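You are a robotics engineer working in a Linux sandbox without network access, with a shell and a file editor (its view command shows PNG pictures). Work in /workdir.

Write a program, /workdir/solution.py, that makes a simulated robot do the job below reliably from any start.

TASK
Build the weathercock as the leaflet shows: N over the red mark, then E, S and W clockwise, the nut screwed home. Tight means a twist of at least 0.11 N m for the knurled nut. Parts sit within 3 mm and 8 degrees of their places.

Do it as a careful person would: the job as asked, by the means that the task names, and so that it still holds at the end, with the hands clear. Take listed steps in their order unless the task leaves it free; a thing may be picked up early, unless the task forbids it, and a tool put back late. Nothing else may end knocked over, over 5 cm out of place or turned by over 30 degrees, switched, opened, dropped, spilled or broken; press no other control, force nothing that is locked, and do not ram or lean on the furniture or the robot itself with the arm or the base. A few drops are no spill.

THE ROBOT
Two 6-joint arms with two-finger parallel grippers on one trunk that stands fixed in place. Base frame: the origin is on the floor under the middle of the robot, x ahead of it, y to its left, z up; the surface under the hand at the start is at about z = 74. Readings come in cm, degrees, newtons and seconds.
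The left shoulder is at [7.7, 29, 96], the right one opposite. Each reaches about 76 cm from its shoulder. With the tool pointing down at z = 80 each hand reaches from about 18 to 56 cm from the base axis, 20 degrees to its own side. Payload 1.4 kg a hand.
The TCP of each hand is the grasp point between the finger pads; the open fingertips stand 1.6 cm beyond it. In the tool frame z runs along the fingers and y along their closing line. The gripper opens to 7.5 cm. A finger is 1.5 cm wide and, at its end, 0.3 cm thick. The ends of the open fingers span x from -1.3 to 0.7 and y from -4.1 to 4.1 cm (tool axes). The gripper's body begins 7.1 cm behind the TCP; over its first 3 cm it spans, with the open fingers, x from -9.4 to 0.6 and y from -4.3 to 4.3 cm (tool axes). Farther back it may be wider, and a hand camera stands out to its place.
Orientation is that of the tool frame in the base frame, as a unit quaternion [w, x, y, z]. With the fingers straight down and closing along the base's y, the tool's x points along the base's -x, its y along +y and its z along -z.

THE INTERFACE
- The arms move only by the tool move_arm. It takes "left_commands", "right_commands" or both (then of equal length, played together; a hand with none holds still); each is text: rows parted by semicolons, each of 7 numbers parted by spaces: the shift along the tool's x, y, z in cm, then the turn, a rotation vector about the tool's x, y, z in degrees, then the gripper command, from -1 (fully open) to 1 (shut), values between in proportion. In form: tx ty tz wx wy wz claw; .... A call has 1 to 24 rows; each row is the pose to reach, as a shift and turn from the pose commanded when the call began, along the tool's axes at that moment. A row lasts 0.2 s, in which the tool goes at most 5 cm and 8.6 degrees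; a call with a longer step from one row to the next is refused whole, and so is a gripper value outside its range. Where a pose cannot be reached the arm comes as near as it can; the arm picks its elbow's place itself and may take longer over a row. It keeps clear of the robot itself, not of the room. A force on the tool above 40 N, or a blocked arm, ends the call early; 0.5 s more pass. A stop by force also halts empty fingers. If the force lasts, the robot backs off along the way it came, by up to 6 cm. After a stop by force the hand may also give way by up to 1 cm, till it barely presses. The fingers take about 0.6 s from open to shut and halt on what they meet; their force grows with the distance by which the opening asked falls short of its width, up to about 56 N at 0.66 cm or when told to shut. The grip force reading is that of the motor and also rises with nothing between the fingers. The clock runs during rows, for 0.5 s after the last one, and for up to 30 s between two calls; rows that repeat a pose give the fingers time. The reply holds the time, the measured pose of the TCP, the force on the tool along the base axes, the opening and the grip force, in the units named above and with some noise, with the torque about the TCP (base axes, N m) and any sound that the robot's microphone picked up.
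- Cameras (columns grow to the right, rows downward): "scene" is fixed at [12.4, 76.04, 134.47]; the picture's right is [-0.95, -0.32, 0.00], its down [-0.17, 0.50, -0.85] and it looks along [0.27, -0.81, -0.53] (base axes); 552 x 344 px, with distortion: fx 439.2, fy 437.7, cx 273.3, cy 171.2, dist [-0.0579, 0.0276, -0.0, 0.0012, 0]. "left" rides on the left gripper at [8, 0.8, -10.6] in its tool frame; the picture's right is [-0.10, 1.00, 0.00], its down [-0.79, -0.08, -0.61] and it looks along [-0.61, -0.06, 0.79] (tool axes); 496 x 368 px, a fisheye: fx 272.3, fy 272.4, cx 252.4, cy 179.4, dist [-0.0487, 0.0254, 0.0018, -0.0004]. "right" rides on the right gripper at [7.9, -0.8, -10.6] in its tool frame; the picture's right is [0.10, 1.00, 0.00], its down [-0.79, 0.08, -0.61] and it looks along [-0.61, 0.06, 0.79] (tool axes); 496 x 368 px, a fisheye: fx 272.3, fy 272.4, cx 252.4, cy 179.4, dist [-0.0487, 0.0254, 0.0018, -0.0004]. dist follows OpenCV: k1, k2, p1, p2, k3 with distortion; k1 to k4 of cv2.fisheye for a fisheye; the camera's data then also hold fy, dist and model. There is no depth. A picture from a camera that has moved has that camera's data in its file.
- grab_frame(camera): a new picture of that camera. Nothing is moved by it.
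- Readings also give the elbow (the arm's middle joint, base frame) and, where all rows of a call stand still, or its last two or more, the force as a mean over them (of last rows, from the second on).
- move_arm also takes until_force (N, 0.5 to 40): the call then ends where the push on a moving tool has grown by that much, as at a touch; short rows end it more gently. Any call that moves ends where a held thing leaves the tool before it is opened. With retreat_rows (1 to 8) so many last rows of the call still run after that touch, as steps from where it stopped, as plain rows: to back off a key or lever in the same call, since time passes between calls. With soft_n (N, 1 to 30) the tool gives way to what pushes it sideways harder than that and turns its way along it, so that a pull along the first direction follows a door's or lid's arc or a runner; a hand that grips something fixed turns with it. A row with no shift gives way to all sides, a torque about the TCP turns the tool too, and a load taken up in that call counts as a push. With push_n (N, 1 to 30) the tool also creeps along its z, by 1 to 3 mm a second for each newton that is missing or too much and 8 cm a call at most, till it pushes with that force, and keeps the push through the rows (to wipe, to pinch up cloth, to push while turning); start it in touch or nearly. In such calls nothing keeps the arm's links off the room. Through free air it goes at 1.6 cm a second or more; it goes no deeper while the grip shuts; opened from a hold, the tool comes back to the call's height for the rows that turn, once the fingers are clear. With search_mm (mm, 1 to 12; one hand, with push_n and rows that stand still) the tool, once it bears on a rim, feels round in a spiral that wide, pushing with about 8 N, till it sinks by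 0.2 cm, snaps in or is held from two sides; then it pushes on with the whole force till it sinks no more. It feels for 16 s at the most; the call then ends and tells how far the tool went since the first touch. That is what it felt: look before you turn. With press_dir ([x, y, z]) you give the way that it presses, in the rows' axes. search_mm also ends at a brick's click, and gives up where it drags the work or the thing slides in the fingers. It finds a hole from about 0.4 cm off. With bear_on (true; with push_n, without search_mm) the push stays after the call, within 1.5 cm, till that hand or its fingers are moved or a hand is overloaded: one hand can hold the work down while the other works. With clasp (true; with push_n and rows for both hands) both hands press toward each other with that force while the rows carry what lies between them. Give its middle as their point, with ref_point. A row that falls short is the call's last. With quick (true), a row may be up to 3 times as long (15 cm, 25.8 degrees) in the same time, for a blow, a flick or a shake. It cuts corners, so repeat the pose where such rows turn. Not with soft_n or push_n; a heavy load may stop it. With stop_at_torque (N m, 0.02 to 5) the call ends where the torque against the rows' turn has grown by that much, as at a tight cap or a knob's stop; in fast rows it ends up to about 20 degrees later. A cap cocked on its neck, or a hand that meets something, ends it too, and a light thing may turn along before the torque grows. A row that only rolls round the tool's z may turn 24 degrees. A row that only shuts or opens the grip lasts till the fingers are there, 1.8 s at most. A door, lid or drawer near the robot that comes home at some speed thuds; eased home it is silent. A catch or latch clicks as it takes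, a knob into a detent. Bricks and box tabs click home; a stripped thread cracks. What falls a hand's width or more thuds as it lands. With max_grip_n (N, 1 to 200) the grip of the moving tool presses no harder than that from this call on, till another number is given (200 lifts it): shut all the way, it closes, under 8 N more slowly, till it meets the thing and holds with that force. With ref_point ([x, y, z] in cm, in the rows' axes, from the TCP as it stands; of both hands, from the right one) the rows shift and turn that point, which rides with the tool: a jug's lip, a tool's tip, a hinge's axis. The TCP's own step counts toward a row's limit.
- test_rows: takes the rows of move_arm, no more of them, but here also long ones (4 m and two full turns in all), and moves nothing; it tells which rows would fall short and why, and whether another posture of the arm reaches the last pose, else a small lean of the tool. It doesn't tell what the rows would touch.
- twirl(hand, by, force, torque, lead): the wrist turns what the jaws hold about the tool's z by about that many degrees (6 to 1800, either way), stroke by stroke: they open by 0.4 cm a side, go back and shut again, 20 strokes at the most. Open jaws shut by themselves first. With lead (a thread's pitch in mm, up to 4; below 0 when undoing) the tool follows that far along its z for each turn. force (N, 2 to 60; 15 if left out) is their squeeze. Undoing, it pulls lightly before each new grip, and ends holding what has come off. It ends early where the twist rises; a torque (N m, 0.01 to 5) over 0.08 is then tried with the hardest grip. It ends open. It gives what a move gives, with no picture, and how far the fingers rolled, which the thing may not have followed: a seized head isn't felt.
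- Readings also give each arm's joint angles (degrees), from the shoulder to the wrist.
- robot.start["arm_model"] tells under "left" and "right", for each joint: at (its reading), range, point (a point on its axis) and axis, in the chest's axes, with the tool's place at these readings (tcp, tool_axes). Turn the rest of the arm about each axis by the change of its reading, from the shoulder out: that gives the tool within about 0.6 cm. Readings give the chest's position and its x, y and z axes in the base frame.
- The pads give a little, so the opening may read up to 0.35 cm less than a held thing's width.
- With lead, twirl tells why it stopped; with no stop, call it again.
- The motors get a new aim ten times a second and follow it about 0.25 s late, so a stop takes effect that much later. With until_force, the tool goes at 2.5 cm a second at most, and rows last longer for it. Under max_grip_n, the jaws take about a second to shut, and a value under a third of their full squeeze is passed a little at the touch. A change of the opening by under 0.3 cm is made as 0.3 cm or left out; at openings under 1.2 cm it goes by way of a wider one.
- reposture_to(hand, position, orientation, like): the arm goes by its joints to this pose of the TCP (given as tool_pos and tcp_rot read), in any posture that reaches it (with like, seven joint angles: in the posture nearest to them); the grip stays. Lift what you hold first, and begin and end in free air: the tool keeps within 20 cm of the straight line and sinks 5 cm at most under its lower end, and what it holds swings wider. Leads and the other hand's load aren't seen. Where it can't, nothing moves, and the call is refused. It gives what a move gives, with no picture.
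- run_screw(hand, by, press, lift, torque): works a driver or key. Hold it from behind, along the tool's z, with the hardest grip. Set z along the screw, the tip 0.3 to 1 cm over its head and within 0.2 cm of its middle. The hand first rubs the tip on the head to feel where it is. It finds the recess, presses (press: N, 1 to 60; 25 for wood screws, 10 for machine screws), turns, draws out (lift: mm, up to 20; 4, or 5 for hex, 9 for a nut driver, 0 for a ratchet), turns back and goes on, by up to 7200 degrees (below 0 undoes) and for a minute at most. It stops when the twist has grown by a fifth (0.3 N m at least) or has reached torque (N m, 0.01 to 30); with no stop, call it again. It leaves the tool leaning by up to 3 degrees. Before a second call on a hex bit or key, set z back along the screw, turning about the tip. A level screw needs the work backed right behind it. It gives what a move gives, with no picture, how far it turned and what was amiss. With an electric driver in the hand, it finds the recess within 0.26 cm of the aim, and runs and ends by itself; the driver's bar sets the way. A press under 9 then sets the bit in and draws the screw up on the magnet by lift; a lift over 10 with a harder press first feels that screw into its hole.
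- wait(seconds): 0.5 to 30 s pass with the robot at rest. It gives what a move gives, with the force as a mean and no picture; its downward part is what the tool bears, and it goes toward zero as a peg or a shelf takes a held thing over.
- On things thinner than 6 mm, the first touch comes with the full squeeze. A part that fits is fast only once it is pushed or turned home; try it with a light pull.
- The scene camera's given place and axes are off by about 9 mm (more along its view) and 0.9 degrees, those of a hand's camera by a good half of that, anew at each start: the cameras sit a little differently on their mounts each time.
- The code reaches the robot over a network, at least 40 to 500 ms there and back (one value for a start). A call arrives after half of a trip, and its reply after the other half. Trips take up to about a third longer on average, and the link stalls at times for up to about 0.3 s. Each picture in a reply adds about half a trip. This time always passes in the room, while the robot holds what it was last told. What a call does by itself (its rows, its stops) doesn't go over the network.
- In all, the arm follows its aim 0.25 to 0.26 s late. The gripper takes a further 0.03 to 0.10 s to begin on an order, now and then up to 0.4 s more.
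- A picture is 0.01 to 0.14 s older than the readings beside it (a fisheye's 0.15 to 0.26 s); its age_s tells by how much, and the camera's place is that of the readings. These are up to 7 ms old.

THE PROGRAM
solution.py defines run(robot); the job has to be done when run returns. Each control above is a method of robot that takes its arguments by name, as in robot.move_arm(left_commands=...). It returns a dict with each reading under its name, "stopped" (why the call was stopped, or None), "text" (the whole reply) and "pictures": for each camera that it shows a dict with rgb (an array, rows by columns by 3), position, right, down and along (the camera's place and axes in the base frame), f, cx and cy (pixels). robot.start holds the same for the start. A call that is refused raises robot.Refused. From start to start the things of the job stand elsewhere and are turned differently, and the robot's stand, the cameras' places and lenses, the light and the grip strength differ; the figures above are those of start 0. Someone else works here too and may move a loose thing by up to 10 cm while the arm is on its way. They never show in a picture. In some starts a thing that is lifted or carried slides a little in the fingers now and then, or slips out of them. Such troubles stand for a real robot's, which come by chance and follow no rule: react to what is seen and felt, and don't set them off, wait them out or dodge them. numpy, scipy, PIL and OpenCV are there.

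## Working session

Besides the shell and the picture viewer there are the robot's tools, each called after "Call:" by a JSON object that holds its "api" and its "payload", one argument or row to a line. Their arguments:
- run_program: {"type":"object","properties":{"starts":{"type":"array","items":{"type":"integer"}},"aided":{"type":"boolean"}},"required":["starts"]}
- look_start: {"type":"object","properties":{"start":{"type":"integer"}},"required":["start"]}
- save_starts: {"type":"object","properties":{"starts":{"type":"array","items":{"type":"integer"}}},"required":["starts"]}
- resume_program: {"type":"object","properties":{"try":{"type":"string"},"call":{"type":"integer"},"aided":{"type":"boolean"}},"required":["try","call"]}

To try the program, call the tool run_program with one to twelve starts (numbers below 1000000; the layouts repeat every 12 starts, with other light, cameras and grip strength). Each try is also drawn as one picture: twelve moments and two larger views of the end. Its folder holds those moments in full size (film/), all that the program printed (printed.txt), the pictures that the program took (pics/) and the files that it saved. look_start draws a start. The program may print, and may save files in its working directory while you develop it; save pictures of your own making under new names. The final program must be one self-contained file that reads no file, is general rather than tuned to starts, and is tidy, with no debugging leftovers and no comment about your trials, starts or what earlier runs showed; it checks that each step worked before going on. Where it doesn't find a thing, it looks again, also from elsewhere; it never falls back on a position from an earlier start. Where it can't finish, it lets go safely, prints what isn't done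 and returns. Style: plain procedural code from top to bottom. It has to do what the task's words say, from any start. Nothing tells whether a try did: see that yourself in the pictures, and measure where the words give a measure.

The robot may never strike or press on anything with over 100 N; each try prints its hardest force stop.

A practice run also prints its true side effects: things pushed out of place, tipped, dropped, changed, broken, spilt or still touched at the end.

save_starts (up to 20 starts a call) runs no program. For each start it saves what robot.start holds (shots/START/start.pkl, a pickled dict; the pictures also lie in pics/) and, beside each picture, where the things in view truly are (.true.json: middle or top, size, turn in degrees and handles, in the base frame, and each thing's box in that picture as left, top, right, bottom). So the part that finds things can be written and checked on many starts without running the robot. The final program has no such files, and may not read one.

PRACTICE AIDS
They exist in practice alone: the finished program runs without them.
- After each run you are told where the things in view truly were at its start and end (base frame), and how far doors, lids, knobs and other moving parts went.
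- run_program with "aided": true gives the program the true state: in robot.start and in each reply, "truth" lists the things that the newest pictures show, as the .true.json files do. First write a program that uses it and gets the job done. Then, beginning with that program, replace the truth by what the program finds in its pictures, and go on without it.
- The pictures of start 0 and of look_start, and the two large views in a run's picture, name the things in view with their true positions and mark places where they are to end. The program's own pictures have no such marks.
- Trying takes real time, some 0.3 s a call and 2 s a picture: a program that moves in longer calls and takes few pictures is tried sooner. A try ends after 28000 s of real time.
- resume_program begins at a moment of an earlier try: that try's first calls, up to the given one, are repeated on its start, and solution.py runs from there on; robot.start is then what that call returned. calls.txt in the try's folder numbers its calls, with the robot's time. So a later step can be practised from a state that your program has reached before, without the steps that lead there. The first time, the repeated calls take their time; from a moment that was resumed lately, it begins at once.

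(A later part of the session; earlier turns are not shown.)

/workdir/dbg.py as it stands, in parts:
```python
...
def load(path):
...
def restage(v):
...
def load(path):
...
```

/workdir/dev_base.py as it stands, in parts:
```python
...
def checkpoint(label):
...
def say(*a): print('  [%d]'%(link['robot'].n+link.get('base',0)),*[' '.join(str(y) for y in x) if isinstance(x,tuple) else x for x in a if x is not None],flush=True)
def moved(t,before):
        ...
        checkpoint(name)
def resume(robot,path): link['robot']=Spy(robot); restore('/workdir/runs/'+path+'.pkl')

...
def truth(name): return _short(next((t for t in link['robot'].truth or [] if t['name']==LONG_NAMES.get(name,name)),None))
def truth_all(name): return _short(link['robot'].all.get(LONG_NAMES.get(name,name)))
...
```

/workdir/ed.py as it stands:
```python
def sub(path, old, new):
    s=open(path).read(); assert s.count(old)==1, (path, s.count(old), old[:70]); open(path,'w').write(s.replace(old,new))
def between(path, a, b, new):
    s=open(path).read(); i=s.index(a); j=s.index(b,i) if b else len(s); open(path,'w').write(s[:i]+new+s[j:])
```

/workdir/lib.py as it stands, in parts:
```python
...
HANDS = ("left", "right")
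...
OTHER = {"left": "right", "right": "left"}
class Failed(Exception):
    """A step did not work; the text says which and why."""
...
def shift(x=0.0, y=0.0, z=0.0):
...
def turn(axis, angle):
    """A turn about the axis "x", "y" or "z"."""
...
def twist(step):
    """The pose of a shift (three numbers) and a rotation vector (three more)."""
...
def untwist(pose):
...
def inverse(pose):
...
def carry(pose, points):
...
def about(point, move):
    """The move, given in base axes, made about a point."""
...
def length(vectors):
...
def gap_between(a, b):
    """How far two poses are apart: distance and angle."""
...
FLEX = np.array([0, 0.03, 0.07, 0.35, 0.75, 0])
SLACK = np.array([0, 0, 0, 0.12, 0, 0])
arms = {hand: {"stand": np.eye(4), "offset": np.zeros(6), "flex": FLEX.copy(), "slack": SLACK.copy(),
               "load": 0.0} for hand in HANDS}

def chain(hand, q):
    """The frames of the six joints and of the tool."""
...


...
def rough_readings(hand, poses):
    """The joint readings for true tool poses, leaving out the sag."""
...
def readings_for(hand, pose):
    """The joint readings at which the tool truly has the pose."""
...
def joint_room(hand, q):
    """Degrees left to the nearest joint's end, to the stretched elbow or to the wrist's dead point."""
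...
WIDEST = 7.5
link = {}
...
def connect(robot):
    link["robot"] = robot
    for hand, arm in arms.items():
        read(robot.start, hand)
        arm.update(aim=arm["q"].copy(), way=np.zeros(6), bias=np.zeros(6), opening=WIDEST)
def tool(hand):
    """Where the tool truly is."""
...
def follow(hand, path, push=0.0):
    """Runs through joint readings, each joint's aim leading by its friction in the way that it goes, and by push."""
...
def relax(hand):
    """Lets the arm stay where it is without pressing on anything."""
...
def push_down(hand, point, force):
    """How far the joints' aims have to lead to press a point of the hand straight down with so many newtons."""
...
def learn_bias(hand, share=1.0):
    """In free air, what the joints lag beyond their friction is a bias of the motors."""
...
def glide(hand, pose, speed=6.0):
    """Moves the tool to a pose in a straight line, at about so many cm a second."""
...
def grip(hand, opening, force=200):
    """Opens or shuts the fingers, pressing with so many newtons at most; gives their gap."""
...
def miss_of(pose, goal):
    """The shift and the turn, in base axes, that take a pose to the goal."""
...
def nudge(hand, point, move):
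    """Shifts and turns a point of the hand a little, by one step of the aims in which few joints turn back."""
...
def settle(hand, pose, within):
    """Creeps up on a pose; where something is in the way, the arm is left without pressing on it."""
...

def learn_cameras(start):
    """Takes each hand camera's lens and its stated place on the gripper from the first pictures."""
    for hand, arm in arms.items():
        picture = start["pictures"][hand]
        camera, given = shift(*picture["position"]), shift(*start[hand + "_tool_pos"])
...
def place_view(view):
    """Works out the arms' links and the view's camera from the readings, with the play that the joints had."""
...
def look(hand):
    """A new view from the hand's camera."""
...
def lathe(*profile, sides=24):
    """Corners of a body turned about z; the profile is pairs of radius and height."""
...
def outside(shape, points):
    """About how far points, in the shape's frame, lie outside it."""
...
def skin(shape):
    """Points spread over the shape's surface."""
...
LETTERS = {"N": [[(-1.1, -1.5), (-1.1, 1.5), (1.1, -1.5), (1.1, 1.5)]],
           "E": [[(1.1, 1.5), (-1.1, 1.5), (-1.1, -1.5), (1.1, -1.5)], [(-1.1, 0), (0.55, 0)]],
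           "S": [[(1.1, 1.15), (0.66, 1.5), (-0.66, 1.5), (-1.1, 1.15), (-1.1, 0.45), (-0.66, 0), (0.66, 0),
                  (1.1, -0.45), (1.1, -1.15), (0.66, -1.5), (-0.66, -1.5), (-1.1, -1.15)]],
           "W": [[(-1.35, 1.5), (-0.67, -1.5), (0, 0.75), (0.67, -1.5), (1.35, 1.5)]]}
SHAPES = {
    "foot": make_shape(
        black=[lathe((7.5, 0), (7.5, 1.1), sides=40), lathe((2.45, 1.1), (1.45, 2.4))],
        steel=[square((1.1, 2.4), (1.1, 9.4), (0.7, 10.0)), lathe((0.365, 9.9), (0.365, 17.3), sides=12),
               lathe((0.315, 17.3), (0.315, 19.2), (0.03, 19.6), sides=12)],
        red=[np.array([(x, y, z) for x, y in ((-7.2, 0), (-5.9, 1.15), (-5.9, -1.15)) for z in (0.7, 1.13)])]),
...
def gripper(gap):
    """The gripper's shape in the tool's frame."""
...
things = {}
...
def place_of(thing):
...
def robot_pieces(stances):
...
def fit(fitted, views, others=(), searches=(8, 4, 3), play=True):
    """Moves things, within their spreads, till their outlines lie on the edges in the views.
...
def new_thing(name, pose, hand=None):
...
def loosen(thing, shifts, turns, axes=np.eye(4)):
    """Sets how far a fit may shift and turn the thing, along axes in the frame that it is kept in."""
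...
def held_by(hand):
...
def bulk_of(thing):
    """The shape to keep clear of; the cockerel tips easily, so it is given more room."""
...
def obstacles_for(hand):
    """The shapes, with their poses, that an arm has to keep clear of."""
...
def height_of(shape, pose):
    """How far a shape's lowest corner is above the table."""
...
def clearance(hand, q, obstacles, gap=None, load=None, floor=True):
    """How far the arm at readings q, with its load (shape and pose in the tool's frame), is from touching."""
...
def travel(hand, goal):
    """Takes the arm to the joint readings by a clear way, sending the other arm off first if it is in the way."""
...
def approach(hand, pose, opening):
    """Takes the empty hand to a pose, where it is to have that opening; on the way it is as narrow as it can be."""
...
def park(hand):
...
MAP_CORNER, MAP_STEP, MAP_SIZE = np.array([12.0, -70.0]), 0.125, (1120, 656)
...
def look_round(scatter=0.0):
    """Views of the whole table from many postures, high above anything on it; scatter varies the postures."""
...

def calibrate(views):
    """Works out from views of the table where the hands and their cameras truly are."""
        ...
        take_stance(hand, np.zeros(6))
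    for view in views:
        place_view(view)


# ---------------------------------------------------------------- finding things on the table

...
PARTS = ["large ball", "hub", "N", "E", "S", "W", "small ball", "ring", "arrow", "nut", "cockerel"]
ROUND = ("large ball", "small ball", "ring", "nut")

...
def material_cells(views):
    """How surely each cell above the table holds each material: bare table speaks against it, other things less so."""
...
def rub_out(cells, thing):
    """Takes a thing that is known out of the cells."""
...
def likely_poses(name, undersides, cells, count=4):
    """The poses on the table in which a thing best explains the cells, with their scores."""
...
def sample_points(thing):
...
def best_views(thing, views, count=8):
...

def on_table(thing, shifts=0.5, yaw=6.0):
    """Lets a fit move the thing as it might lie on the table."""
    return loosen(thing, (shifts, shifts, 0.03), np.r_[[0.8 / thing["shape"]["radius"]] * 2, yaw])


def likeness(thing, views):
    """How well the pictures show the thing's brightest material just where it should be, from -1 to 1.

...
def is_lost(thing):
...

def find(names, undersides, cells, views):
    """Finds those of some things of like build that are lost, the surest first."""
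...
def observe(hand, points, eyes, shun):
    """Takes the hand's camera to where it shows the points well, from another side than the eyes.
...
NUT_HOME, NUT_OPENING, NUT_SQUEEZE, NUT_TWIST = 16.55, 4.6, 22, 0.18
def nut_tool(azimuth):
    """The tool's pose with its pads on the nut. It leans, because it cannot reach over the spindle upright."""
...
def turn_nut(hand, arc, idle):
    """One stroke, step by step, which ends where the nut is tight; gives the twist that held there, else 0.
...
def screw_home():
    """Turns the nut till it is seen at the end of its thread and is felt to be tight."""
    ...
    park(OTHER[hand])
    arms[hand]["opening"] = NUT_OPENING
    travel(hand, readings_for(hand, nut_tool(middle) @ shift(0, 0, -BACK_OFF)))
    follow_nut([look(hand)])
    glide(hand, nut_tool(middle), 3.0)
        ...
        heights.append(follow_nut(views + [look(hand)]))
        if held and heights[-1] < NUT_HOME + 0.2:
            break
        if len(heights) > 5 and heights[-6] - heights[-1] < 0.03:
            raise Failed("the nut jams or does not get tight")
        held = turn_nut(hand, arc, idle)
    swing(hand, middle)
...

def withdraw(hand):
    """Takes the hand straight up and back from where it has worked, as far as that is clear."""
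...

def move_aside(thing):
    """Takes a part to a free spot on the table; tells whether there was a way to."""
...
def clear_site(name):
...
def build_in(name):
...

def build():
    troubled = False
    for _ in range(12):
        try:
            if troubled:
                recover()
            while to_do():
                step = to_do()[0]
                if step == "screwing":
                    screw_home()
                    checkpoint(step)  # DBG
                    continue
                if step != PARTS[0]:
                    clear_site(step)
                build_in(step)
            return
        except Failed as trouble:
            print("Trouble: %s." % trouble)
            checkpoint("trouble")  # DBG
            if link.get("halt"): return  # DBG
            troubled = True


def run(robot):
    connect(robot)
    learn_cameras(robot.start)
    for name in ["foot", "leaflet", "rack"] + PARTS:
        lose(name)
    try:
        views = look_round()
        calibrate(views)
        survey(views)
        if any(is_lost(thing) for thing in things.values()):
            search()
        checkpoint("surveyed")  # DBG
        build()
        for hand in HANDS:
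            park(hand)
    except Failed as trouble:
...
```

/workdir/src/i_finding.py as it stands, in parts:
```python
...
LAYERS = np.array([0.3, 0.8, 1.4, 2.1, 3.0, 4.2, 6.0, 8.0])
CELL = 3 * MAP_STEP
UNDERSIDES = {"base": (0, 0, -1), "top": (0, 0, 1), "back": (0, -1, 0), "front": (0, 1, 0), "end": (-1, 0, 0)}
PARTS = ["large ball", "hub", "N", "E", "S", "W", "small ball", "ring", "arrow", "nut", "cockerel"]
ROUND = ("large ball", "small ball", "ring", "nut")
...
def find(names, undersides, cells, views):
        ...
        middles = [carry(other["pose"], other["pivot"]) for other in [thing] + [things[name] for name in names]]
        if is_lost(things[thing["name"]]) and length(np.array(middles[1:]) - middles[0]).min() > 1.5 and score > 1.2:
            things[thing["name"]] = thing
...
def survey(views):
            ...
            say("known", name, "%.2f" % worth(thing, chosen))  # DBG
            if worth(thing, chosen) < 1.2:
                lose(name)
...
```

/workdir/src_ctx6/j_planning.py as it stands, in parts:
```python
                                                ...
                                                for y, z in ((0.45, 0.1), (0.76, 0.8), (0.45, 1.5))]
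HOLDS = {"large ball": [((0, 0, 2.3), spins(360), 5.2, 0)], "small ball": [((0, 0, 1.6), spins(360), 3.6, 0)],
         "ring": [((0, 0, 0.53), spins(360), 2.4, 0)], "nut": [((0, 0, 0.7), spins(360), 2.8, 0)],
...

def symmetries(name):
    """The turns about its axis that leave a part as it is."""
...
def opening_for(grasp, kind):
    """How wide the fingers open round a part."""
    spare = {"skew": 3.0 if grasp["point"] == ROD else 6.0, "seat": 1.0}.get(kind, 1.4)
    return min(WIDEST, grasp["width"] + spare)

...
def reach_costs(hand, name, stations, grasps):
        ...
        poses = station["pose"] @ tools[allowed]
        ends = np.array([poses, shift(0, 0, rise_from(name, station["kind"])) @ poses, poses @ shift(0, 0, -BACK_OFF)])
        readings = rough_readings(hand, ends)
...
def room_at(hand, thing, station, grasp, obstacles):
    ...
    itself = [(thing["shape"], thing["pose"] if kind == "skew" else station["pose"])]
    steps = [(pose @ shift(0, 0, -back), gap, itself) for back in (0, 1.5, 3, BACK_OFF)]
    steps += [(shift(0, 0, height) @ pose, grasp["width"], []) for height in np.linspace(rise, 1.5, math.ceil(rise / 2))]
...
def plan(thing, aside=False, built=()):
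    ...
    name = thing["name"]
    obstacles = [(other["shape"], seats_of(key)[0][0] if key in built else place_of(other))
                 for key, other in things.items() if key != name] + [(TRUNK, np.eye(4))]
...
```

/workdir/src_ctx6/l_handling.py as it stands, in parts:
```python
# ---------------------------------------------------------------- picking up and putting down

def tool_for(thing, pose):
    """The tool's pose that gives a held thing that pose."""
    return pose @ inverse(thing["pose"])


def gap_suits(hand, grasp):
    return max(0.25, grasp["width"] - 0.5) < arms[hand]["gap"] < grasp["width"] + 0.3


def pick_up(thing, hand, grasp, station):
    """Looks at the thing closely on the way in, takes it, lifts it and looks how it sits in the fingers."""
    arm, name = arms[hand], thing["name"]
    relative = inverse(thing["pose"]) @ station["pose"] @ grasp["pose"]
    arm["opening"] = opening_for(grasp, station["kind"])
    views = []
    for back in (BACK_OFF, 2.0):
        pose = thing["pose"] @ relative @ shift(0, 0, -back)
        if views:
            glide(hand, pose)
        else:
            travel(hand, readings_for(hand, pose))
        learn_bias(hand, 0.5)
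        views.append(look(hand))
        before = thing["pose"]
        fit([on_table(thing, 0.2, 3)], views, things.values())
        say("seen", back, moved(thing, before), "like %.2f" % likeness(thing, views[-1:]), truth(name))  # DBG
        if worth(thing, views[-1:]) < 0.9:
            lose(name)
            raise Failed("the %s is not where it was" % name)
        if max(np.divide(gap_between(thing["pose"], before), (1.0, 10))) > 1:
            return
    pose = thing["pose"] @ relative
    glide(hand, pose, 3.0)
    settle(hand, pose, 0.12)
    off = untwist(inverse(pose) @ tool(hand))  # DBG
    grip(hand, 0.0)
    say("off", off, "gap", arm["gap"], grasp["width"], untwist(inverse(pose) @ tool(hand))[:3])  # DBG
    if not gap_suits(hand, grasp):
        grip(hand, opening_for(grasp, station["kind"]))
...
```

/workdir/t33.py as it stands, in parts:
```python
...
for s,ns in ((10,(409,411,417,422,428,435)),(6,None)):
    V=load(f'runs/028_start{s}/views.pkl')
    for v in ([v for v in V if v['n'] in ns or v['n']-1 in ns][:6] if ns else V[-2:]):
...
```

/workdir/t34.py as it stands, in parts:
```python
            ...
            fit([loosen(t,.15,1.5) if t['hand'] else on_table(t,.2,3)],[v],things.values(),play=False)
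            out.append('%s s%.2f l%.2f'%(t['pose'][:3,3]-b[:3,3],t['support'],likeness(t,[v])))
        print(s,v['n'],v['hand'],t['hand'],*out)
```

```bash
cd /workdir && python3 - <<'E'
from ed import *
p='src/j_planning.py'
between(p,'HOLDS = {','def symmetries(','''HOLDS = {"large ball": [((0, 0, 2.3), spins(360), 5.3, 0)], "small ball": [((0, 0, 1.6), spins(360), 3.7, 0)],
         "ring": [((0, 0, 0.53), spins(360), 2.4, 0)], "nut": [((0, 0, 0.7), spins(360), 2.8, 0)],
         "hub": [((0, 0, 2.4), spins(10, 90), 2.6, 0)],
         "arrow": [((0, 0, 1.2), [spin], 2.4, 5 * spin[0, 1] ** 2) for spin in spins(15)]
         + [((0, 0, 2.1), spins(30), 2.4, 6)] + [((x, 0, 1.2), UPRIGHT, 0.5, 8) for x in (-3, 3)],
         "cockerel": [((0, 0, 1.1), spins(30), 3.2, 1), (BREAST, spins(180), 1.0, 0)],
         **dict.fromkeys(LETTERS, ARM_HOLDS)}


def grasps_of(name):
    """The ways to hold a part: the tool's pose in its frame, the point held, the width there and the cost.

    Each also tells from how far back the hand comes, and how much wider than usual it opens.
    """
    if name not in known_grasps:
        points, known_grasps[name] = skin(SHAPES[name]), []
        manner = {"back": BACK_OFF * (1 + (name == "cockerel")), "wider": 1.5 * (name in ("arrow", "cockerel"))}
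        for point, axes, width, cost in HOLDS[name]:
            for axis, angle, (x, z, extra) in itertools.product(axes, range(0, 360, 2 if name in ROUND else 4), PINCHES):
                pose = shift(*point) @ axis @ turn("y", angle) @ shift(-x, 0, -z)
                if (outside(gripper(width + 0.5), carry(inverse(pose), points)).min() > 0.14
                        and outside(gripper(width + 1.0), carry(shift(0, 0, 2) @ inverse(pose), points)).min() > 0.14):
                    known_grasps[name].append({"pose": pose, "point": point, "width": width, "cost": cost + extra, **manner})
    return known_grasps[name]


def mark_tried(name, grasp):
    """Makes a grasp and those like it dearer, so that another is chosen if the part has to be taken again."""
    for other in grasps_of(name):
        other["cost"] += 4 * (abs(other["pose"] - grasp["pose"]).max() < 0.3)


''')
sub(p,'''    spare = {"skew": 3.0 if grasp["point"] == ROD else 6.0, "seat": 1.0}.get(kind, 1.4)
    return min(WIDEST, grasp["width"] + spare)''','''    spare = {"skew": 3.0 if grasp["point"] == ROD else 6.0, "seat": 1.0}.get(kind, 1.4)
    return min(WIDEST, grasp["width"] + spare + grasp["wider"])''')
sub(p,'''        ends = np.array([poses, shift(0, 0, rise_from(name, station["kind"])) @ poses, poses @ shift(0, 0, -BACK_OFF)])''',
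'''        ends = np.array([poses, shift(0, 0, rise_from(name, station["kind"])) @ poses, poses @ shift(0, 0, -grasps[0]["back"])])''')
sub(p,'''for back in (0, 1.5, 3, BACK_OFF)]''','''for back in np.arange(0, grasp["back"] + 0.1, BACK_OFF / 3)]''')
sub(p,'''    obstacles = [(other["shape"], seats_of(key)''','''    obstacles = [(bulk_of(other), seats_of(key)''')

p='src/l_handling.py'
open(p,'w').write('''# ---------------------------------------------------------------- picking up and putting down

def tool_for(thing, pose):
    """The tool's pose that gives a held thing that pose."""
    return pose @ inverse(thing["pose"])


def gap_suits(hand, grasp):
    return max(0.25, grasp["width"] - 0.5) < arms[hand]["gap"] < grasp["width"] + 0.3


def differ(a, b, distance, angle):
    """Whether two poses are farther apart than a distance or an angle."""
    return max(np.divide(gap_between(a, b), (distance, angle))) > 1


def pick_up(thing, hand, grasp, station):
    """Looks at the thing closely on the way in, takes it, lifts it and looks how it sits in the fingers.

    If it lies a little otherwise than was thought, it is left for a new plan.
    """
    name, opening, views = thing["name"], opening_for(grasp, station["kind"]), []
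    relative = inverse(thing["pose"]) @ station["pose"] @ grasp["pose"]
    approach(hand, thing["pose"] @ relative @ shift(0, 0, -grasp["back"]), opening)
    for back, ahead, speed in ((grasp["back"], 2.0, 6.0), (2.0, 0.0, 3.0)):
        learn_bias(hand, 0.5)
        views.append(look(hand))
        before = thing["pose"]
        fit([on_table(thing, 0.2, 3)], views, things.values())
        say("seen", back, moved(thing, before), "like %.2f" % likeness(thing, views[-1:]), truth(name))  # DBG
        if worth(thing, views[-1:]) < PLAINLY_THERE:
            lose(name)
            raise Failed("the %s is not where it was" % name)
        if differ(thing["pose"], before, 1.0, 10):
            return glide(hand, tool(hand) @ shift(0, 0, back - grasp["back"]))
        glide(hand, thing["pose"] @ relative @ shift(0, 0, -ahead), speed)
    pose = thing["pose"] @ relative
    settle(hand, pose, 0.12)
    off = untwist(inverse(pose) @ tool(hand))  # DBG
    mark_tried(name, grasp)
    grip(hand, 0.0)
    say("off", off, "gap", arms[hand]["gap"], grasp["width"], untwist(inverse(pose) @ tool(hand))[:3])  # DBG
    if not gap_suits(hand, grasp):
        grip(hand, opening)
        raise Failed("the fingers did not get the %s as planned" % name)
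    held = inverse(tool(hand)) @ pose @ inverse(grasp["pose"])
    thing.update(hand=hand, grasp=grasp, pose=shift(0, -carry(held, grasp["point"])[1], 0) @ held,
                 pivot=np.array(grasp["point"], float))
    glide(hand, shift(0, 0, LIFT) @ tool(hand))
    learn_bias(hand)
    refit_held(thing, [look(hand)], 0.4 if station["kind"] == "skew" else 0.15)


def refit_held(thing, views, slide=0.15, more=()):
    """Finds how a thing sits in the fingers; if it suits badly, the thing is taken to have swung between the pads.

    One camera alone tells little along its line of sight, so the thing is hardly moved that way then.
    """
    before, trials, both = thing["pose"], [], len(views) > 1
    befores = [other["pose"] for other in [thing, *more]]  # DBG
    for swing in (0, -10, 10, -22, 22, -36, 36):
        thing["pose"] = about(carry(before, thing["pivot"]), turn("y", swing)) @ before
        loosen(thing, (slide, 0.04, slide if both else slide / 5), (1.5, 15 * slide, 1.5), turn("y", -37))
        fit([thing, *more], views, things.values(), (12, 6, 3), play=both)
        trials.append((thing["support"] - 0.08 * (swing != 0), thing["pose"]))
        slide = 0.5
        if trials[0][0] > 0.55:
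            break
    thing["support"], thing["pose"] = max(trials, key=lambda trial: trial[0])
    say("in hand", arms[thing["hand"]]["gap"], *[moved(*pair) for pair in zip([thing, *more], befores)], "like %.2f" % likeness(thing, views), truth(thing["name"]), len(trials) > 1 and np.array([t[0] for t in trials]) if len(trials) > 1 else None)  # DBG
    if not gap_suits(thing["hand"], thing["grasp"]) or thing["support"] < 0.3:
        raise Failed("the %s has slipped" % thing["name"])


def lower(thing, goal, speed=4.0):
    """Lowers a held thing to a pose in short steps and presses lightly; it stops where the thing hangs."""
    above, aim, press = place_of(thing)[2, 3] - goal[2, 3], np.inf, 0.1
    while 0.12 < above < aim + 0.75 and press < 1:
        aim = max(above - 1.2, 0) - press
        glide(thing["hand"], tool_for(thing, shift(0, 0, aim) @ goal), speed)
        press += 0.35 * (above < 1.2)
        above = place_of(thing)[2, 3] - goal[2, 3]
    say("lower", place_of(thing)[:3, 3] - goal[:3, 3], "%.1f" % gap_between(place_of(thing), goal)[1], arms[thing["hand"]]["reply"][thing["hand"] + "_contact_force"])  # DBG


def let_go(thing, kind):
    hand = thing["hand"]
    thing.update(pose=place_of(thing), hand=None, pivot=thing["shape"]["middle"])
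    relax(hand)
    grip(hand, opening_for(thing["grasp"], kind))
    arms[hand]["bias"] = np.zeros(6)
    glide(hand, tool(hand) @ shift(0, 0, -thing["grasp"]["back"]), 4.0)


def put_down(thing, hand, grasp, station):
    rest = station["pose"]
    travel(hand, readings_for(hand, tool_for(thing, shift(0, 0, LIFT) @ rest)))
    refit_held(thing, [look(hand)])
    spare = max(0.0, 0.1 - height_of(gripper(arms[hand]["gap"]), tool_for(thing, rest)))
    glide(hand, tool_for(thing, shift(0, 0, spare + 1.0) @ rest))
    learn_bias(hand, 0.6)
    lower(thing, shift(0, 0, spare) @ rest, 2.0)
    let_go(thing, "rest")
    thing["pose"] = rest
    views = [look(hand)]
    fit([on_table(thing, 0.3, 4)], views, things.values(), (12, 6, 3), play=False)
    say("lies", moved(thing, rest), "like %.2f" % likeness(thing, views), truth(thing["name"]))  # DBG
    if worth(thing, views) < PLAINLY_THERE:
        lose(thing["name"])
        raise Failed("the %s does not lie as it was put" % thing["name"])


# ---------------------------------------------------------------- building in

SEATED = 0.28


def weathercock(slide=0.12):
    """Lets a fit move what is built so far: the foot on the table, and the hub and the arrow round the spindle."""
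    parts = [loosen(things["foot"], slide, (0, 0, 0.7))]
    for name, swing in (("hub", 1.5), ("arrow", 4.0)):
        if things[name]["on"]:
            things[name]["pivot"] = np.zeros(3)
            parts.append(loosen(things[name], 0.02, (0, 0, swing)))
    return parts


def both_views():
    return [look(hand) for hand in HANDS]


def seat_of(thing, height=0.0):
    """The pose of a part at a height over the seat that it is being brought to."""
    return shift(0, 0, height) @ place_of(things[thing["base"]]) @ thing["seat"]


def nose_of(thing, pose):
    """Where the point of a part that goes on first is, with the part in that pose."""
    return carry(pose, (0, 0, -PEG * (thing["name"] in LETTERS)))


def off_seat(thing):
    return nose_of(thing, place_of(thing)) - nose_of(thing, seat_of(thing))


def sight(thing):
    """Takes the held part's and the weathercock's places from both cameras."""
    refit_held(thing, both_views(), more=weathercock())
    if things["foot"]["support"] < 0.4:
        raise Failed("the foot is not where it was")


def next_aim(misses):
    """The likeliest place of a hole, from where it is seen, when goes at some places have missed it."""
    spots = np.array(list(itertools.product(np.linspace(-0.4, 0.4, 21), repeat=2)))
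    odds = (1 + (length(spots) / 0.2) ** 2) ** -3
    for miss in misses:
        odds *= 1 - 0.7 * np.exp(-0.5 * (length(spots - miss) / 0.09) ** 2)
    return spots[odds.argmax()]


def touch_down(thing, goal):
    """Centres a held part just over a pose and then sets it down a little deeper than that."""
    hand = thing["hand"]
    for height in (1.0, 0.55):
        glide(hand, tool_for(thing, shift(0, 0, height) @ goal), 3.0)
        learn_bias(hand, 0.5)
    for left in range(7, -1, -1):
        nose = nose_of(thing, place_of(thing))
        x, y, z = nose_of(thing, goal) - nose
        if math.hypot(x, y) < 0.05 and z > -0.4 or not left:
            say("over", -np.array([x, y, z]), 7 - left)  # DBG
            return nudge(hand, nose, np.r_[x, y, min(z, 0) - 0.45, 0, 0, 0])
        nudge(hand, nose, np.r_[x, y, np.clip(z + 0.3, -0.2, 0.2), 0.3 * miss_of(place_of(thing), goal)[3:]])


def work_in(thing):
    """Presses a part that hangs straight down where it is, turning it to and fro and urging it to all sides."""
    hand, nose = thing["hand"], nose_of(thing, place_of(thing))
    upright = about(nose, twist(miss_of(place_of(thing), seat_of(thing)) * (0, 0, 0, 1, 1, 1))) @ tool(hand)
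    path = [readings_for(hand, upright)] * 2
    for share in np.linspace(0, 1, 20):
        sway = 0.25 * math.sin(math.pi * share) * np.exp(4j * math.pi * share)
        wiggle = shift(sway.real, sway.imag) @ turn("z", 2.5 * math.sin(4 * math.pi * share))
        path.append(readings_for(hand, about(nose, wiggle) @ upright))
    follow(hand, path, push_down(hand, nose, 3.0))
    say("worked", off_seat(thing), "by", nose_of(thing, place_of(thing)) - nose, miss_of(seat_of(thing), place_of(thing))[3:])  # DBG


def slide_home(thing):
    """Lowers a part that has entered, and works it in wherever it hangs."""
    for _ in range(4):
        lower(thing, seat_of(thing))
        height = off_seat(thing)[2]
        if height < 0.2:
            return
        work_in(thing)
        if off_seat(thing)[2] > height - 0.15:
            return


def work_home(thing):
    """Has some goes at bringing a held part onto its seat; tells whether it is seen to be there."""
    rise, misses = entry_height(thing["name"]), []
    for _ in range(7):
        touch_down(thing, shift(*next_aim(misses)) @ seat_of(thing, rise))
        say("touched", off_seat(thing) - (0, 0, rise), "aim", next_aim(misses))  # DBG
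        if off_seat(thing)[2] > rise - 0.3:
            work_in(thing)
        if off_seat(thing)[2] < rise - 0.3:
            slide_home(thing)
        sight(thing)
        if SEATED < off_seat(thing)[2] < rise - 0.3:
            slide_home(thing)
            sight(thing)
        say("down", off_seat(thing))  # DBG
        if off_seat(thing)[2] < SEATED:
            return True
        misses.append(off_seat(thing)[:2])
    return False


def watch(thing, eyes):
    """Brings the free hand's camera to where it shows the held part going on, from another side than the eyes."""
    hand, rise = thing["hand"], entry_height(thing["name"])
    mouth = lathe(*[(0.7, z - 0.8 * (thing["name"] not in LETTERS)) for z in (0.1, 0.8, 1.5)], sides=8)
    shun = [(shape, shift(0, 0, -share * (rise + ABOVE)) @ pose)
            for shape, pose in robot_pieces({hand: arms[hand]["stance"]}) for share in (0, 0.5, 1)]
    observe(OTHER[hand], nose_of(thing, seat_of(thing, rise)) + mouth, eyes, shun)


def insert(thing, hand, grasp, station):
    """Builds a held part in, with the other hand's camera watching; one that has slid is left for a new plan."""
    name, over, held = thing["name"], entry_height(thing["name"]) + ABOVE, thing["pose"]
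    thing["base"] = "hub" if name in LETTERS else "foot"
    thing["seat"] = inverse(place_of(things[thing["base"]])) @ station["pose"]
    travel(hand, readings_for(hand, tool_for(thing, seat_of(thing, over))))
    eyes = [carry(tool(hand), arms[hand]["mount"][:3, 3])]
    for _ in range(3):
        watch(thing, eyes)
        eyes.append(carry(tool(OTHER[hand]), arms[OTHER[hand]]["mount"][:3, 3]))
        sight(thing)
        if differ(inverse(thing["pose"]), inverse(held), 0.7, 8):
            return
        if work_home(thing):
            break
        glide(hand, tool_for(thing, seat_of(thing, over)), 4.0)
    else:
        raise Failed("the %s does not go on" % name)
    let_go(thing, "seat")
    thing.update(pose=thing["seat"], on=thing["base"])
    if not sits_well(thing, both_views()):
        lose(name)
        raise Failed("the %s does not sit in its place" % name)
    park(OTHER[hand])


def sits_well(thing, views):
    """Fits a part that is taken to be built in, and the weathercock with it; tells whether it is in its seat."""
    seat, parts = thing["pose"], [part for part in weathercock() if part is not thing]
    fit([loosen(thing, (0.04, 0.04, 0.3), (1, 1, 3))] + parts, views, things.values())
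    say("seated", moved(thing, seat), "like %.2f" % likeness(thing, views), truth(thing["name"]))  # DBG
    return worth(thing, views) > PLAINLY_THERE and thing["pose"][2, 3] - seat[2, 3] < 0.3


''')
sub('src/i_finding.py','''CELL = 3 * MAP_STEP
''','''CELL = 3 * MAP_STEP
PLAINLY_THERE = 1.2
''')
sub('src/i_finding.py','''if worth(thing, chosen) < 1.2:''','''if worth(thing, chosen) < PLAINLY_THERE:''')
sub('src/i_finding.py','''and score > 1.2:''','''and score > PLAINLY_THERE:''')
E
./build.sh d_full.py; cat t5.py; cat > t35.py <<'E'
from dbg import *
import sys
for s in (1,3,5,8,10,12):
    V=load(f'runs/028_start{s}/views.pkl'); seen=set()
    for i,v in enumerate(V[26:],26):
        restage(v); prev=V[i-1]['things']
        for n,t in things.items():
            if n in PARTS and t['hand']==v['hand'] and not prev[n][1]:
                b=t['pose']; t['pivot']=carry(inverse(b),(0,0,.7)); out=[]
                for deep in (.15,.03):
                    t['pose']=b; loosen(t,(.15,.04,deep),(1.5,2.2,1.5),turn('y',-37)); fit([t],[v],things.values(),(12,6,3),play=False)
                    out.append('%s s%.2f'%(carry(turn('y',37),carry(t['pose'],t['pivot'])-carry(b,t['pivot'])),t['support']))
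                j=next((j for j in range(i+1,min(i+3,len(V)-1)) if V[j]['things'][n][1] and V[j+1]['hand']!=V[j]['hand'] and V[j+1]['n']==V[j]['n']+1),None)
                if j:
                    restage(V[j]); t=things[n]; t['pose']=b; t['pivot']=carry(inverse(b),(0,0,.7))
                    for m in PARTS[:PARTS.index(n)]: things[m]['pose']=inverse(things['foot']['pose'])@things[m]['pose']; things[m]['on']='foot'
                    for k in range(2): loosen(t,(.15,.04,.15),(1.5,2.2,1.5)); fit([t,loosen(things['foot'],.12,(0,0,.7))],V[j:j+2],things.values(),(12,6,3))
                    out.append('two %s s%.2f'%(carry(turn('y',37),carry(t['pose'],t['pivot'])-carry(b,t['pivot'])),t['support']))
                print(s,v['n'],n,*out); break
E
python3 t35.py
```

```text
from dbg import *
import lib,sys,time
def describe(h,g,st):
    T=st['pose']@g['pose']; z=T[:3,2]; q=rough_readings(h,T); up=rough_readings(h,shift(0,0,4)@T); bk=rough_readings(h,T@shift(0,0,-5))
    return '%s %s%s t%.0f az%.0f%s p%.1f c%.1f r%.0f e%.0f'%(h[0],st['kind'],('(%s %.0f,%.0f)'%(st['group'][0],*st['pose'][:2,3])) if st['kind']=='rest' else '%.0f'%st['cost'] if st['cost'] else '',angle_between(z,(0,0,-1)),heading(z),'^' if T[2,0]>.1 else '',g['point'][0] or g['point'][2],g['cost'],joint_room(h,q),min(q[2],up[2],bk[2])-STRAIGHT)
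if __name__=='__main__':
  order=eval(sys.argv[2]) if len(sys.argv)>2 else PARTS
  for s in eval(sys.argv[1]):
    V=load(cal_path(s)); things.clear(); things.update({n:new_thing(n,T) for n,T in pickle.load(open(f'v/found{s}.pkl','rb')).items()})
    print('layout',s)
    for n in order:
        t0=time.time(); p=plan(things[n])
        print('  %-5s %2.0fs'%(n[:5],time.time()-t0),' > '.join(describe(*x) for x in p) if p else 'NONE',flush=True)
        things[n]['pose']=p[-1][2]['pose'] if p else seats_of(n)[0][0]
1 90 large ball [ 0.03 -0.02  0.5 ] s0.81 [-0.02 -0.03  0.08] s0.45 two [ 0.02 -0.02  0.58] s0.73
1 131 hub [ 0.01  0.01 -0.07] s0.78 [ 0.02  0.01 -0.03] s0.77 two [ 0.02  0.01 -0.01] s0.77
1 173 N [-0.04 -0.01  0.2 ] s0.87 [-0.11 -0.02  0.06] s0.83
1 193 N [-0.09 -0.03  0.18] s0.81 [-0.12 -0.04  0.04] s0.78
1 210 N [-0.14 -0.04 -0.01] s0.82 [-0.14 -0.04 -0.  ] s0.82 two [-0.13 -0.04  0.01] s0.79
1 247 E [-0.3  -0.03  0.45] s0.56 [-0.36 -0.03  0.01] s0.50
1 269 E [-0.05 -0.    0.01] s0.61 [-0.06 -0.    0.  ] s0.58 two [-0.01 -0.    0.12] s0.78
3 92 large ball [ 0.04 -0.03  0.28] s0.67 [ 0.05 -0.01  0.07] s0.62 two [ 0.08 -0.04  0.33] s0.73
3 131 hub [ 0.02 -0.03 -0.02] s0.77 [ 0.02 -0.03 -0.01] s0.76 two [ 0.02 -0.03  0.03] s0.78
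3 169 N [-0.11  0.    0.06] s0.83 [-0.11  0.01  0.01] s0.82
3 190 N [-0.12 -0.02  0.07] s0.92 [-0.13 -0.03  0.02] s0.91
3 209 N [-0.09 -0.02  0.17] s0.93 [-0.12 -0.03  0.05] s0.89
3 225 N [-0.13 -0.03  0.13] s0.92 [-0.17 -0.03  0.04] s0.89
3 242 N [-0.09 -0.02  0.16] s0.92 [-0.14 -0.03  0.04] s0.89
3 260 N [-0.05 -0.03  0.06] s0.92 [-0.06 -0.04  0.02] s0.92
3 279 N [-0.09 -0.03  0.14] s0.94 [-0.12 -0.04  0.04] s0.89
5 91 large ball [ 0.05 -0.06  0.46] s0.65 [ 0.07 -0.03  0.06] s0.43 two [ 0.06 -0.02  0.57] s0.71
5 136 hub [-0.14 -0.04  0.24] s0.69 [-0.17 -0.02  0.05] s0.58 two [-0.13 -0.05  0.29] s0.67
5 176 N [ 0.03 -0.03  0.21] s0.88 [ 0.01 -0.02  0.02] s0.85
5 197 N [-0.07  0.03  0.23] s0.93 [-0.11  0.02  0.06] s0.87 two [-0.09  0.02  0.12] s0.77
5 229 E [-0.01 -0.03  0.1 ] s0.81 [-0.02 -0.03  0.05] s0.78
5 248 E [-0.01 -0.06 -0.09] s0.87 [-0.   -0.06 -0.01] s0.87 two [-0.02 -0.05 -0.03] s0.84
5 290 W [-0.03 -0.03  0.08] s0.75 [-0.03 -0.03  0.01] s0.78
8 89 large ball [-0.01  0.02  0.11] s0.67 [-0.01  0.02  0.03] s0.64 two [ 0.02 -0.01  0.01] s0.82
8 134 hub [ 0.01 -0.    0.03] s0.83 [ 0.01 -0.    0.02] s0.83 two [0.03 0.02 0.08] s0.77
8 174 N [-0.04 -0.01  0.04] s0.72 [-0.03 -0.01  0.01] s0.72
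8 193 N [ 0.24 -0.   -0.11] s0.79 [ 0.27 -0.   -0.02] s0.79 two [ 0.24  0.   -0.08] s0.85
8 246 E [0.02 0.   0.14] s0.91 [ 0.01 -0.01  0.01] s0.90
8 265 E [0.02 0.02 0.25] s0.85 [-0.06 -0.    0.02] s0.80 two [-0.02  0.01  0.09] s0.73
10 91 large ball [ 0.03 -0.04  0.41] s0.80 [ 0.02 -0.05  0.1 ] s0.57 two [ 0.01 -0.05  0.41] s0.80
10 136 hub [-0.03 -0.03  0.09] s0.83 [-0.05 -0.03  0.04] s0.81 two [ 0.38 -0.03  0.16] s0.81
10 174 N [-0.26 -0.01  0.17] s0.88 [-0.27 -0.    0.02] s0.87
10 193 N [ 0.03 -0.03  0.01] s0.83 [ 0.03 -0.03  0.  ] s0.83 two [ 0.03 -0.06  0.03] s0.87
10 223 E [ 0.04 -0.01 -0.01] s0.85 [ 0.04 -0.02  0.  ] s0.85 two [ 0.06 -0.02 -0.03] s0.81
10 254 S [-0.04  0.    0.12] s0.88 [-0.05 -0.    0.01] s0.88
10 272 S [ 0.03 -0.01  0.12] s0.80 [ 0.01 -0.    0.02] s0.79 two [ 0.01 -0.    0.02] s0.81
10 324 W [-0.02 -0.03 -0.01] s0.70 [-0.02 -0.03 -0.  ] s0.70
10 342 W [ 0.11 -0.02 -0.05] s0.91 [ 0.12 -0.02 -0.02] s0.90 two [ 0.1  -0.02 -0.05] s0.80
10 375 small ball [ 0.04 -0.02  0.4 ] s0.83 [ 0.01 -0.03  0.08] s0.55 two [ 0.04 -0.02  0.48] s0.72
10 417 ring [-0.04 -0.01  0.04] s0.73 [-0.05 -0.01  0.  ] s0.74 two [-0.03 -0.03  0.21] s0.61
10 457 arrow [-0.36  0.01  0.24] s0.32 [-0.32  0.02  0.01] s0.26 two [-0.42 -0.06  0.72] s0.78
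10 497 nut [-0.01 -0.02  0.16] s0.79 [-0.03 -0.02  0.01] s0.79 two [-0.02 -0.01  0.14] s0.77
10 889 cockerel [-0.02 -0.03 -0.06] s0.62 [-0.01 -0.03 -0.01] s0.61
12 94 large ball [-0.09 -0.06  0.6 ] s0.80 [-0.12 -0.07  0.09] s0.38 two [ 0.04 -0.08  0.83] s0.80
12 142 hub [-0.01 -0.02  0.02] s0.78 [-0.01 -0.02  0.01] s0.77 two [-0.01 -0.06  0.11] s0.81
12 180 N [-0.06 -0.    0.08] s0.85 [-0.07 -0.    0.01] s0.85
12 202 N [-0.05 -0.02  0.24] s0.80 [-0.06 -0.04  0.02] s0.77 two [-0.05 -0.02  0.01] s0.84
12 233 E [ 0.02 -0.02  0.08] s0.88 [ 0.01 -0.01  0.01] s0.88
12 251 E [0.08 0.03 0.1 ] s0.76 [0.06 0.03 0.02] s0.74 two [0.07 0.02 0.02] s0.70
```

```bash
cd /workdir && python3 - <<'E'
from ed import *
p='src/l_handling.py'
sub(p,'slide if both else slide / 5','slide if both else slide / 2')
sub(p,'so the thing is hardly moved that way then','so the thing is moved less that way then')
sub(p,'''                 pivot=np.array(grasp["point"], float))''','''                 pivot=np.array(grasp["point"], float), taken=tool(hand), leans=False)''')
sub(p,'''    grip(hand, opening_for(thing["grasp"], kind))
    arms[hand]["bias"]''','''    grip(hand, np.clip(arms[hand]["gap"] + 1, opening_for(thing["grasp"], kind), WIDEST))
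    arms[hand]["bias"]''')
sub(p,'''        raise Failed("the %s does not lie as it was put" % thing["name"])

''','''        raise Failed("the %s does not lie as it was put" % thing["name"])


def put_back(thing):
    """Lays a held part down where it was taken up, however it sits in the fingers; its place is not known then."""
    travel(thing["hand"], readings_for(thing["hand"], shift(0, 0, LIFT) @ thing["taken"]))
    lower(thing, shift(0, 0, 0.1) @ thing["taken"] @ thing["pose"], 2.0)
    let_go(thing, "rest")
    lose(thing["name"])

''')
between(p,'def watch(',None,'''def eye_of(hand):
    return carry(tool(hand), arms[hand]["mount"][:3, 3])


def watch(thing, eyes):
    """Brings the free hand's camera to where it shows the held part going on, from another side than the eyes."""
    hand, rise = thing["hand"], entry_height(thing["name"])
    mouth = lathe(*[(0.7, z - 0.8 * (thing["name"] not in LETTERS)) for z in (0.1, 0.8, 1.5)], sides=8)
    shun = [(shape, shift(0, 0, -share * (rise + ABOVE)) @ pose)
            for shape, pose in robot_pieces({hand: arms[hand]["stance"]}) for share in (0, 0.5, 1)]
    observe(OTHER[hand], nose_of(thing, seat_of(thing, rise)) + mouth, eyes, shun)


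def leave_in_seat(thing):
    """Lets go of a part and makes sure that it sits in its seat, looking again from elsewhere if in doubt."""
    name, watcher = thing["name"], OTHER[thing["hand"]]
    let_go(thing, "seat")
    for _ in range(3):
        thing.update(pose=thing["seat"], on=thing["base"])
        views, parts = both_views(), [part for part in weathercock() if part is not thing]
        fit([loosen(thing, (0.04, 0.04, 0.3), (1, 1, 3))] + parts, views, things.values())
        say("seated", moved(thing, thing["seat"]), "like %.2f" % likeness(thing, views), truth(name))  # DBG
        if worth(thing, views) > PLAINLY_THERE and thing["pose"][2, 3] - thing["seat"][2, 3] < SEATED:
            return park(watcher)
        observe(watcher, sample_points(thing), [eye_of(hand) for hand in HANDS], [])
    lose(name)
    raise Failed("the %s does not sit in its place" % name)


def insert(thing, hand, grasp, station):
    """Builds a held part in, with the other hand's camera watching; one that has slid is left for a new plan."""
    name, over, held = thing["name"], entry_height(thing["name"]) + ABOVE, thing["pose"]
    thing["base"] = "hub" if name in LETTERS else "foot"
    thing["seat"] = inverse(place_of(things[thing["base"]])) @ station["pose"]
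    travel(hand, readings_for(hand, tool_for(thing, seat_of(thing, over))))
    eyes = [eye_of(hand)]
    for _ in range(3):
        watch(thing, eyes)
        eyes.append(eye_of(OTHER[hand]))
        sight(thing)
        if differ(inverse(thing["pose"]), inverse(held), 0.7, 8):
            return
        if work_home(thing):
            return leave_in_seat(thing)
        glide(hand, tool_for(thing, seat_of(thing, over)), 4.0)
    raise Failed("the %s does not go on" % name)


''')

p='src/m_nut.py'
sub(p,'''    arms[hand]["opening"] = NUT_OPENING
    travel(hand, readings_for(hand, nut_tool(middle) @ shift(0, 0, -BACK_OFF)))
''','''    approach(hand, nut_tool(middle) @ shift(0, 0, -BACK_OFF), NUT_OPENING)
''')
sub(p,'''        if held and heights[-1] < NUT_HOME + 0.2:
            break
''','''        near_home = heights[-1] < NUT_HOME + 0.35
        if held and near_home:
            break
''')
sub(p,'''        held = turn_nut(hand, arc, idle)''','''        held = turn_nut(hand, arc if near_home else arc[:-1:3] + arc[-1:], idle)''')

p='src/i_finding.py'
between(p,'def on_table(','def likeness(','''def on_table(thing, shifts=0.5, yaw=6.0):
    """Lets a fit move the thing as it might lie on the table, or as it might lean on something there."""
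    rise, tilt = (0.4, 10) if thing.get("leans") else (0.03, 0.8 / thing["shape"]["radius"])
    return loosen(thing, (shifts, shifts, rise), (tilt, tilt, yaw))


''')
between(p,'def find(names',None,'''def find(names, cells, views, fallen):
    """Finds those of some things of like build that are lost, the surest first; fallen ones may lie in more ways."""
    undersides = ["back", "front", "base"] if names[0] in LETTERS or fallen and names[0] in TIPPING else ["base"]
    names, found = [name for name in names if is_lost(things[name])], []
    for name in names:
        for score, pose in likely_poses(name, undersides, cells, 2 + 2 * len(names) + len(undersides) // 2 + 6 * fallen):
            for leans in (False, True)[:1 + (fallen and name in PARTS)]:
                thing = on_table({**new_thing(name, pose), "leans": leans}, 0.3 + SHAPES[name]["radius"] / 15)
                chosen = best_views(thing, views)
                fit([thing], chosen, things.values(), (24, 12, 6, 3) if name == "leaflet" else (8, 4, 3), play=False)
                found.append((score + worth(thing, chosen) - 0.2 * leans, thing))
    link["cands"] = found  # DBG
    for score, thing in sorted(found, key=lambda item: -item[0]):
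        middles = [carry(other["pose"], other["pivot"]) for other in [thing] + [things[name] for name in names]]
        if is_lost(things[thing["name"]]) and length(np.array(middles[1:]) - middles[0]).min() > 1.5 and score > PLAINLY_THERE:
            things[thing["name"]] = thing
            rub_out(cells, thing)
            say("found", thing["name"], middles[0], "%.2f" % score, "leans" * thing["leans"], "up", thing["pose"][2, :3], truth_all(thing["name"]))  # DBG


def survey(views, fallen=False):
    """Makes sure of the things that are known, and looks for the others."""
    cells = material_cells(views)
    for name, thing in list(things.items()):
        if not is_lost(thing) and not thing["on"]:
            chosen = best_views(thing, views)
            fit([on_table(thing, 0.2, 3)], chosen, things.values(), play=False)
            say("known", name, "%.2f" % worth(thing, chosen))  # DBG
            if worth(thing, chosen) < PLAINLY_THERE:
                lose(name)
    for thing in things.values():
        rub_out(cells, thing)
    for name in ("foot", "leaflet", "rack", "hub", "arrow", "cockerel", "large ball", "small ball", "letters", "nut", "ring"):
        find(list(LETTERS) if name == "letters" else [name], cells, views, fallen)


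''')
sub(p,'''ROUND = (''','''TIPPING = ("large ball", "small ball", "arrow", "cockerel")
ROUND = (''')
sub(p,''''"top": (0, 0, 1), '''[1:],'')

p='src/a_geometry.py'
between(p,'arms = {hand:','def chain(','''arms = {hand: {"load": 0.0} for hand in HANDS}


''')
p='src/c_camera.py'
sub(p,'''def learn_cameras(start):
    """Takes each hand camera's lens and its stated place on the gripper from the first pictures."""
    for hand, arm in arms.items():
''','''def take_as_stated(start):
    """Takes the arms to be as drawn, and each hand camera's lens and place to be as the first pictures state."""
    for hand, arm in arms.items():
        arm.update(stand=np.eye(4), offset=np.zeros(6), flex=FLEX.copy(), slack=SLACK.copy())
''')
p='src/b_motion.py'
sub(p,'''    link["robot"] = robot
    for hand''','''    link["robot"] = robot
    take_as_stated(robot.start)
    for hand''')

p='src/n_main.py'
between(p,'def withdraw(','def move_aside(','''def is_over_seat(thing, height):
    return "seat" in thing and length(off_seat(thing)[:2]) < 1.0 and off_seat(thing)[2] < height


def withdraw(hand):
    """Takes the hand straight back and up from where it has worked, as far as that is clear."""
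    thing, obstacles = held_by(hand), obstacles_for(hand)
    if thing and is_over_seat(thing, rise_from(thing["name"], "seat")):
        return glide(hand, tool_for(thing, seat_of(thing, rise_from(thing["name"], "seat"))), 4.0)
    for back, up in [(0, 3)] if thing else [(3, 0), (3, 0), (0, 4), (0, 4)]:
        pose = shift(0, 0, up) @ tool(hand) @ shift(0, 0, -back)
        q, room = rough_readings(hand, pose), clearance(hand, arms[hand]["q"], obstacles)
        if room < 6 and joint_room(hand, q) > 3 and clearance(hand, q, obstacles) > min(1.0, room - 0.3):
            glide(hand, pose, 4.0)


def free_hands():
    """After a failed step: leaves what is still held in a safe place and takes the hands away."""
    for hand, arm in arms.items():
        relax(hand)
        thing = held_by(hand)
        if thing and not gap_suits(hand, thing["grasp"]) and is_over_seat(thing, entry_height(thing["name"]) + 0.5):
            leave_in_seat(thing)
        elif thing and arm["gap"] < 0.15:
            lose(thing["name"])
        if not held_by(hand) and arm["opening"] == 0:
            grip(hand, min(WIDEST, arm["gap"] + 1.6))
        withdraw(hand)
    for thing in filter(None, map(held_by, HANDS)):
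        put_back(thing)


def take_stock(troubled):
    """Finds out where everything is, calibrating first if need be; for what is missing it looks again from new places."""
    for scatter in (0, 6, 12, 18)[troubled:]:
        if "calibrated" not in link:
            take_as_stated(link["robot"].start)
        views = look_round(scatter)
        if "calibrated" not in link:
            link["calibrated"] = calibrate(views)
        survey(views, fallen=scatter > 0)
        lost = [name for name, thing in things.items() if is_lost(thing)]
        if not lost:
            return
    if set(lost) - {"leaflet", "rack"}:
        raise Failed("not found: " + ", ".join(lost))


''')
between(p,'def build():',None,'''def build():
    for step in to_do():
        if step == "screwing":
            screw_home()
            checkpoint(step)  # DBG
            continue
        if step != PARTS[0]:
            clear_site(step)
        build_in(step)


def attempt(*actions):
    """Runs some actions in turn; tells whether they all worked."""
    try:
        for action in actions:
            action()
    except (Failed, ValueError) as trouble:
        print("Trouble: %s." % trouble)
        if not isinstance(trouble, Failed): __import__("traceback").print_exc(file=__import__("sys").stdout)  # DBG
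        checkpoint("trouble")  # DBG
        return False
    return True


def run(robot):
    connect(robot)
    for name in ["foot", "leaflet", "rack"] + PARTS:
        lose(name)
    for troubles in range(8):
        if attempt(lambda: take_stock(troubles > 0), build):
            break
        if not (attempt(free_hands) or attempt(free_hands)):
            break
    for hand in HANDS:
        attempt(lambda: park(hand))
    print("Not done: %s." % ", ".join(to_do()) if to_do() else "The weathercock is built.")
''')
sub(p,'''        if not lost:
            return
''','''        checkpoint("surveyed")  # DBG
        if not lost:
            return
''')
sub('src/h_calibration.py','''    for view in views:
        place_view(view)

''','''    for view in views:
        place_view(view)
    link["calibrated"] = True

''')
sub(p,'''            link["calibrated"] = calibrate(views)''','''            calibrate(views)''')
E
grep -n '"load"' src/*.py; sed -i "/link\['halt'\]=True/d" d_full.py; sed -i "s/def resume(robot,path): link\['robot'\]=Spy(robot);/def resume(robot,path): link['robot']=Spy(robot); link['calibrated']=True;/" dev_base.py; tail -5 src/h_calibration.py | cat -A | tail -4; ./build.sh d_full.py; python3 -m pyflakes lib.py 2>/dev/null | grep -v "say\|truth\|moved\|checkpoint\|describe"
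```

```text
src/a_geometry.py:106:arms = {hand: {"load": 0.0} for hand in HANDS}
src/a_geometry.py:156:    mass = np.triu(np.ones((6, 6)), -1) * np.r_[LINK_MASS, arms[hand]["load"]]
        place_view(view)$
    link["calibrated"] = True$
$
$
```

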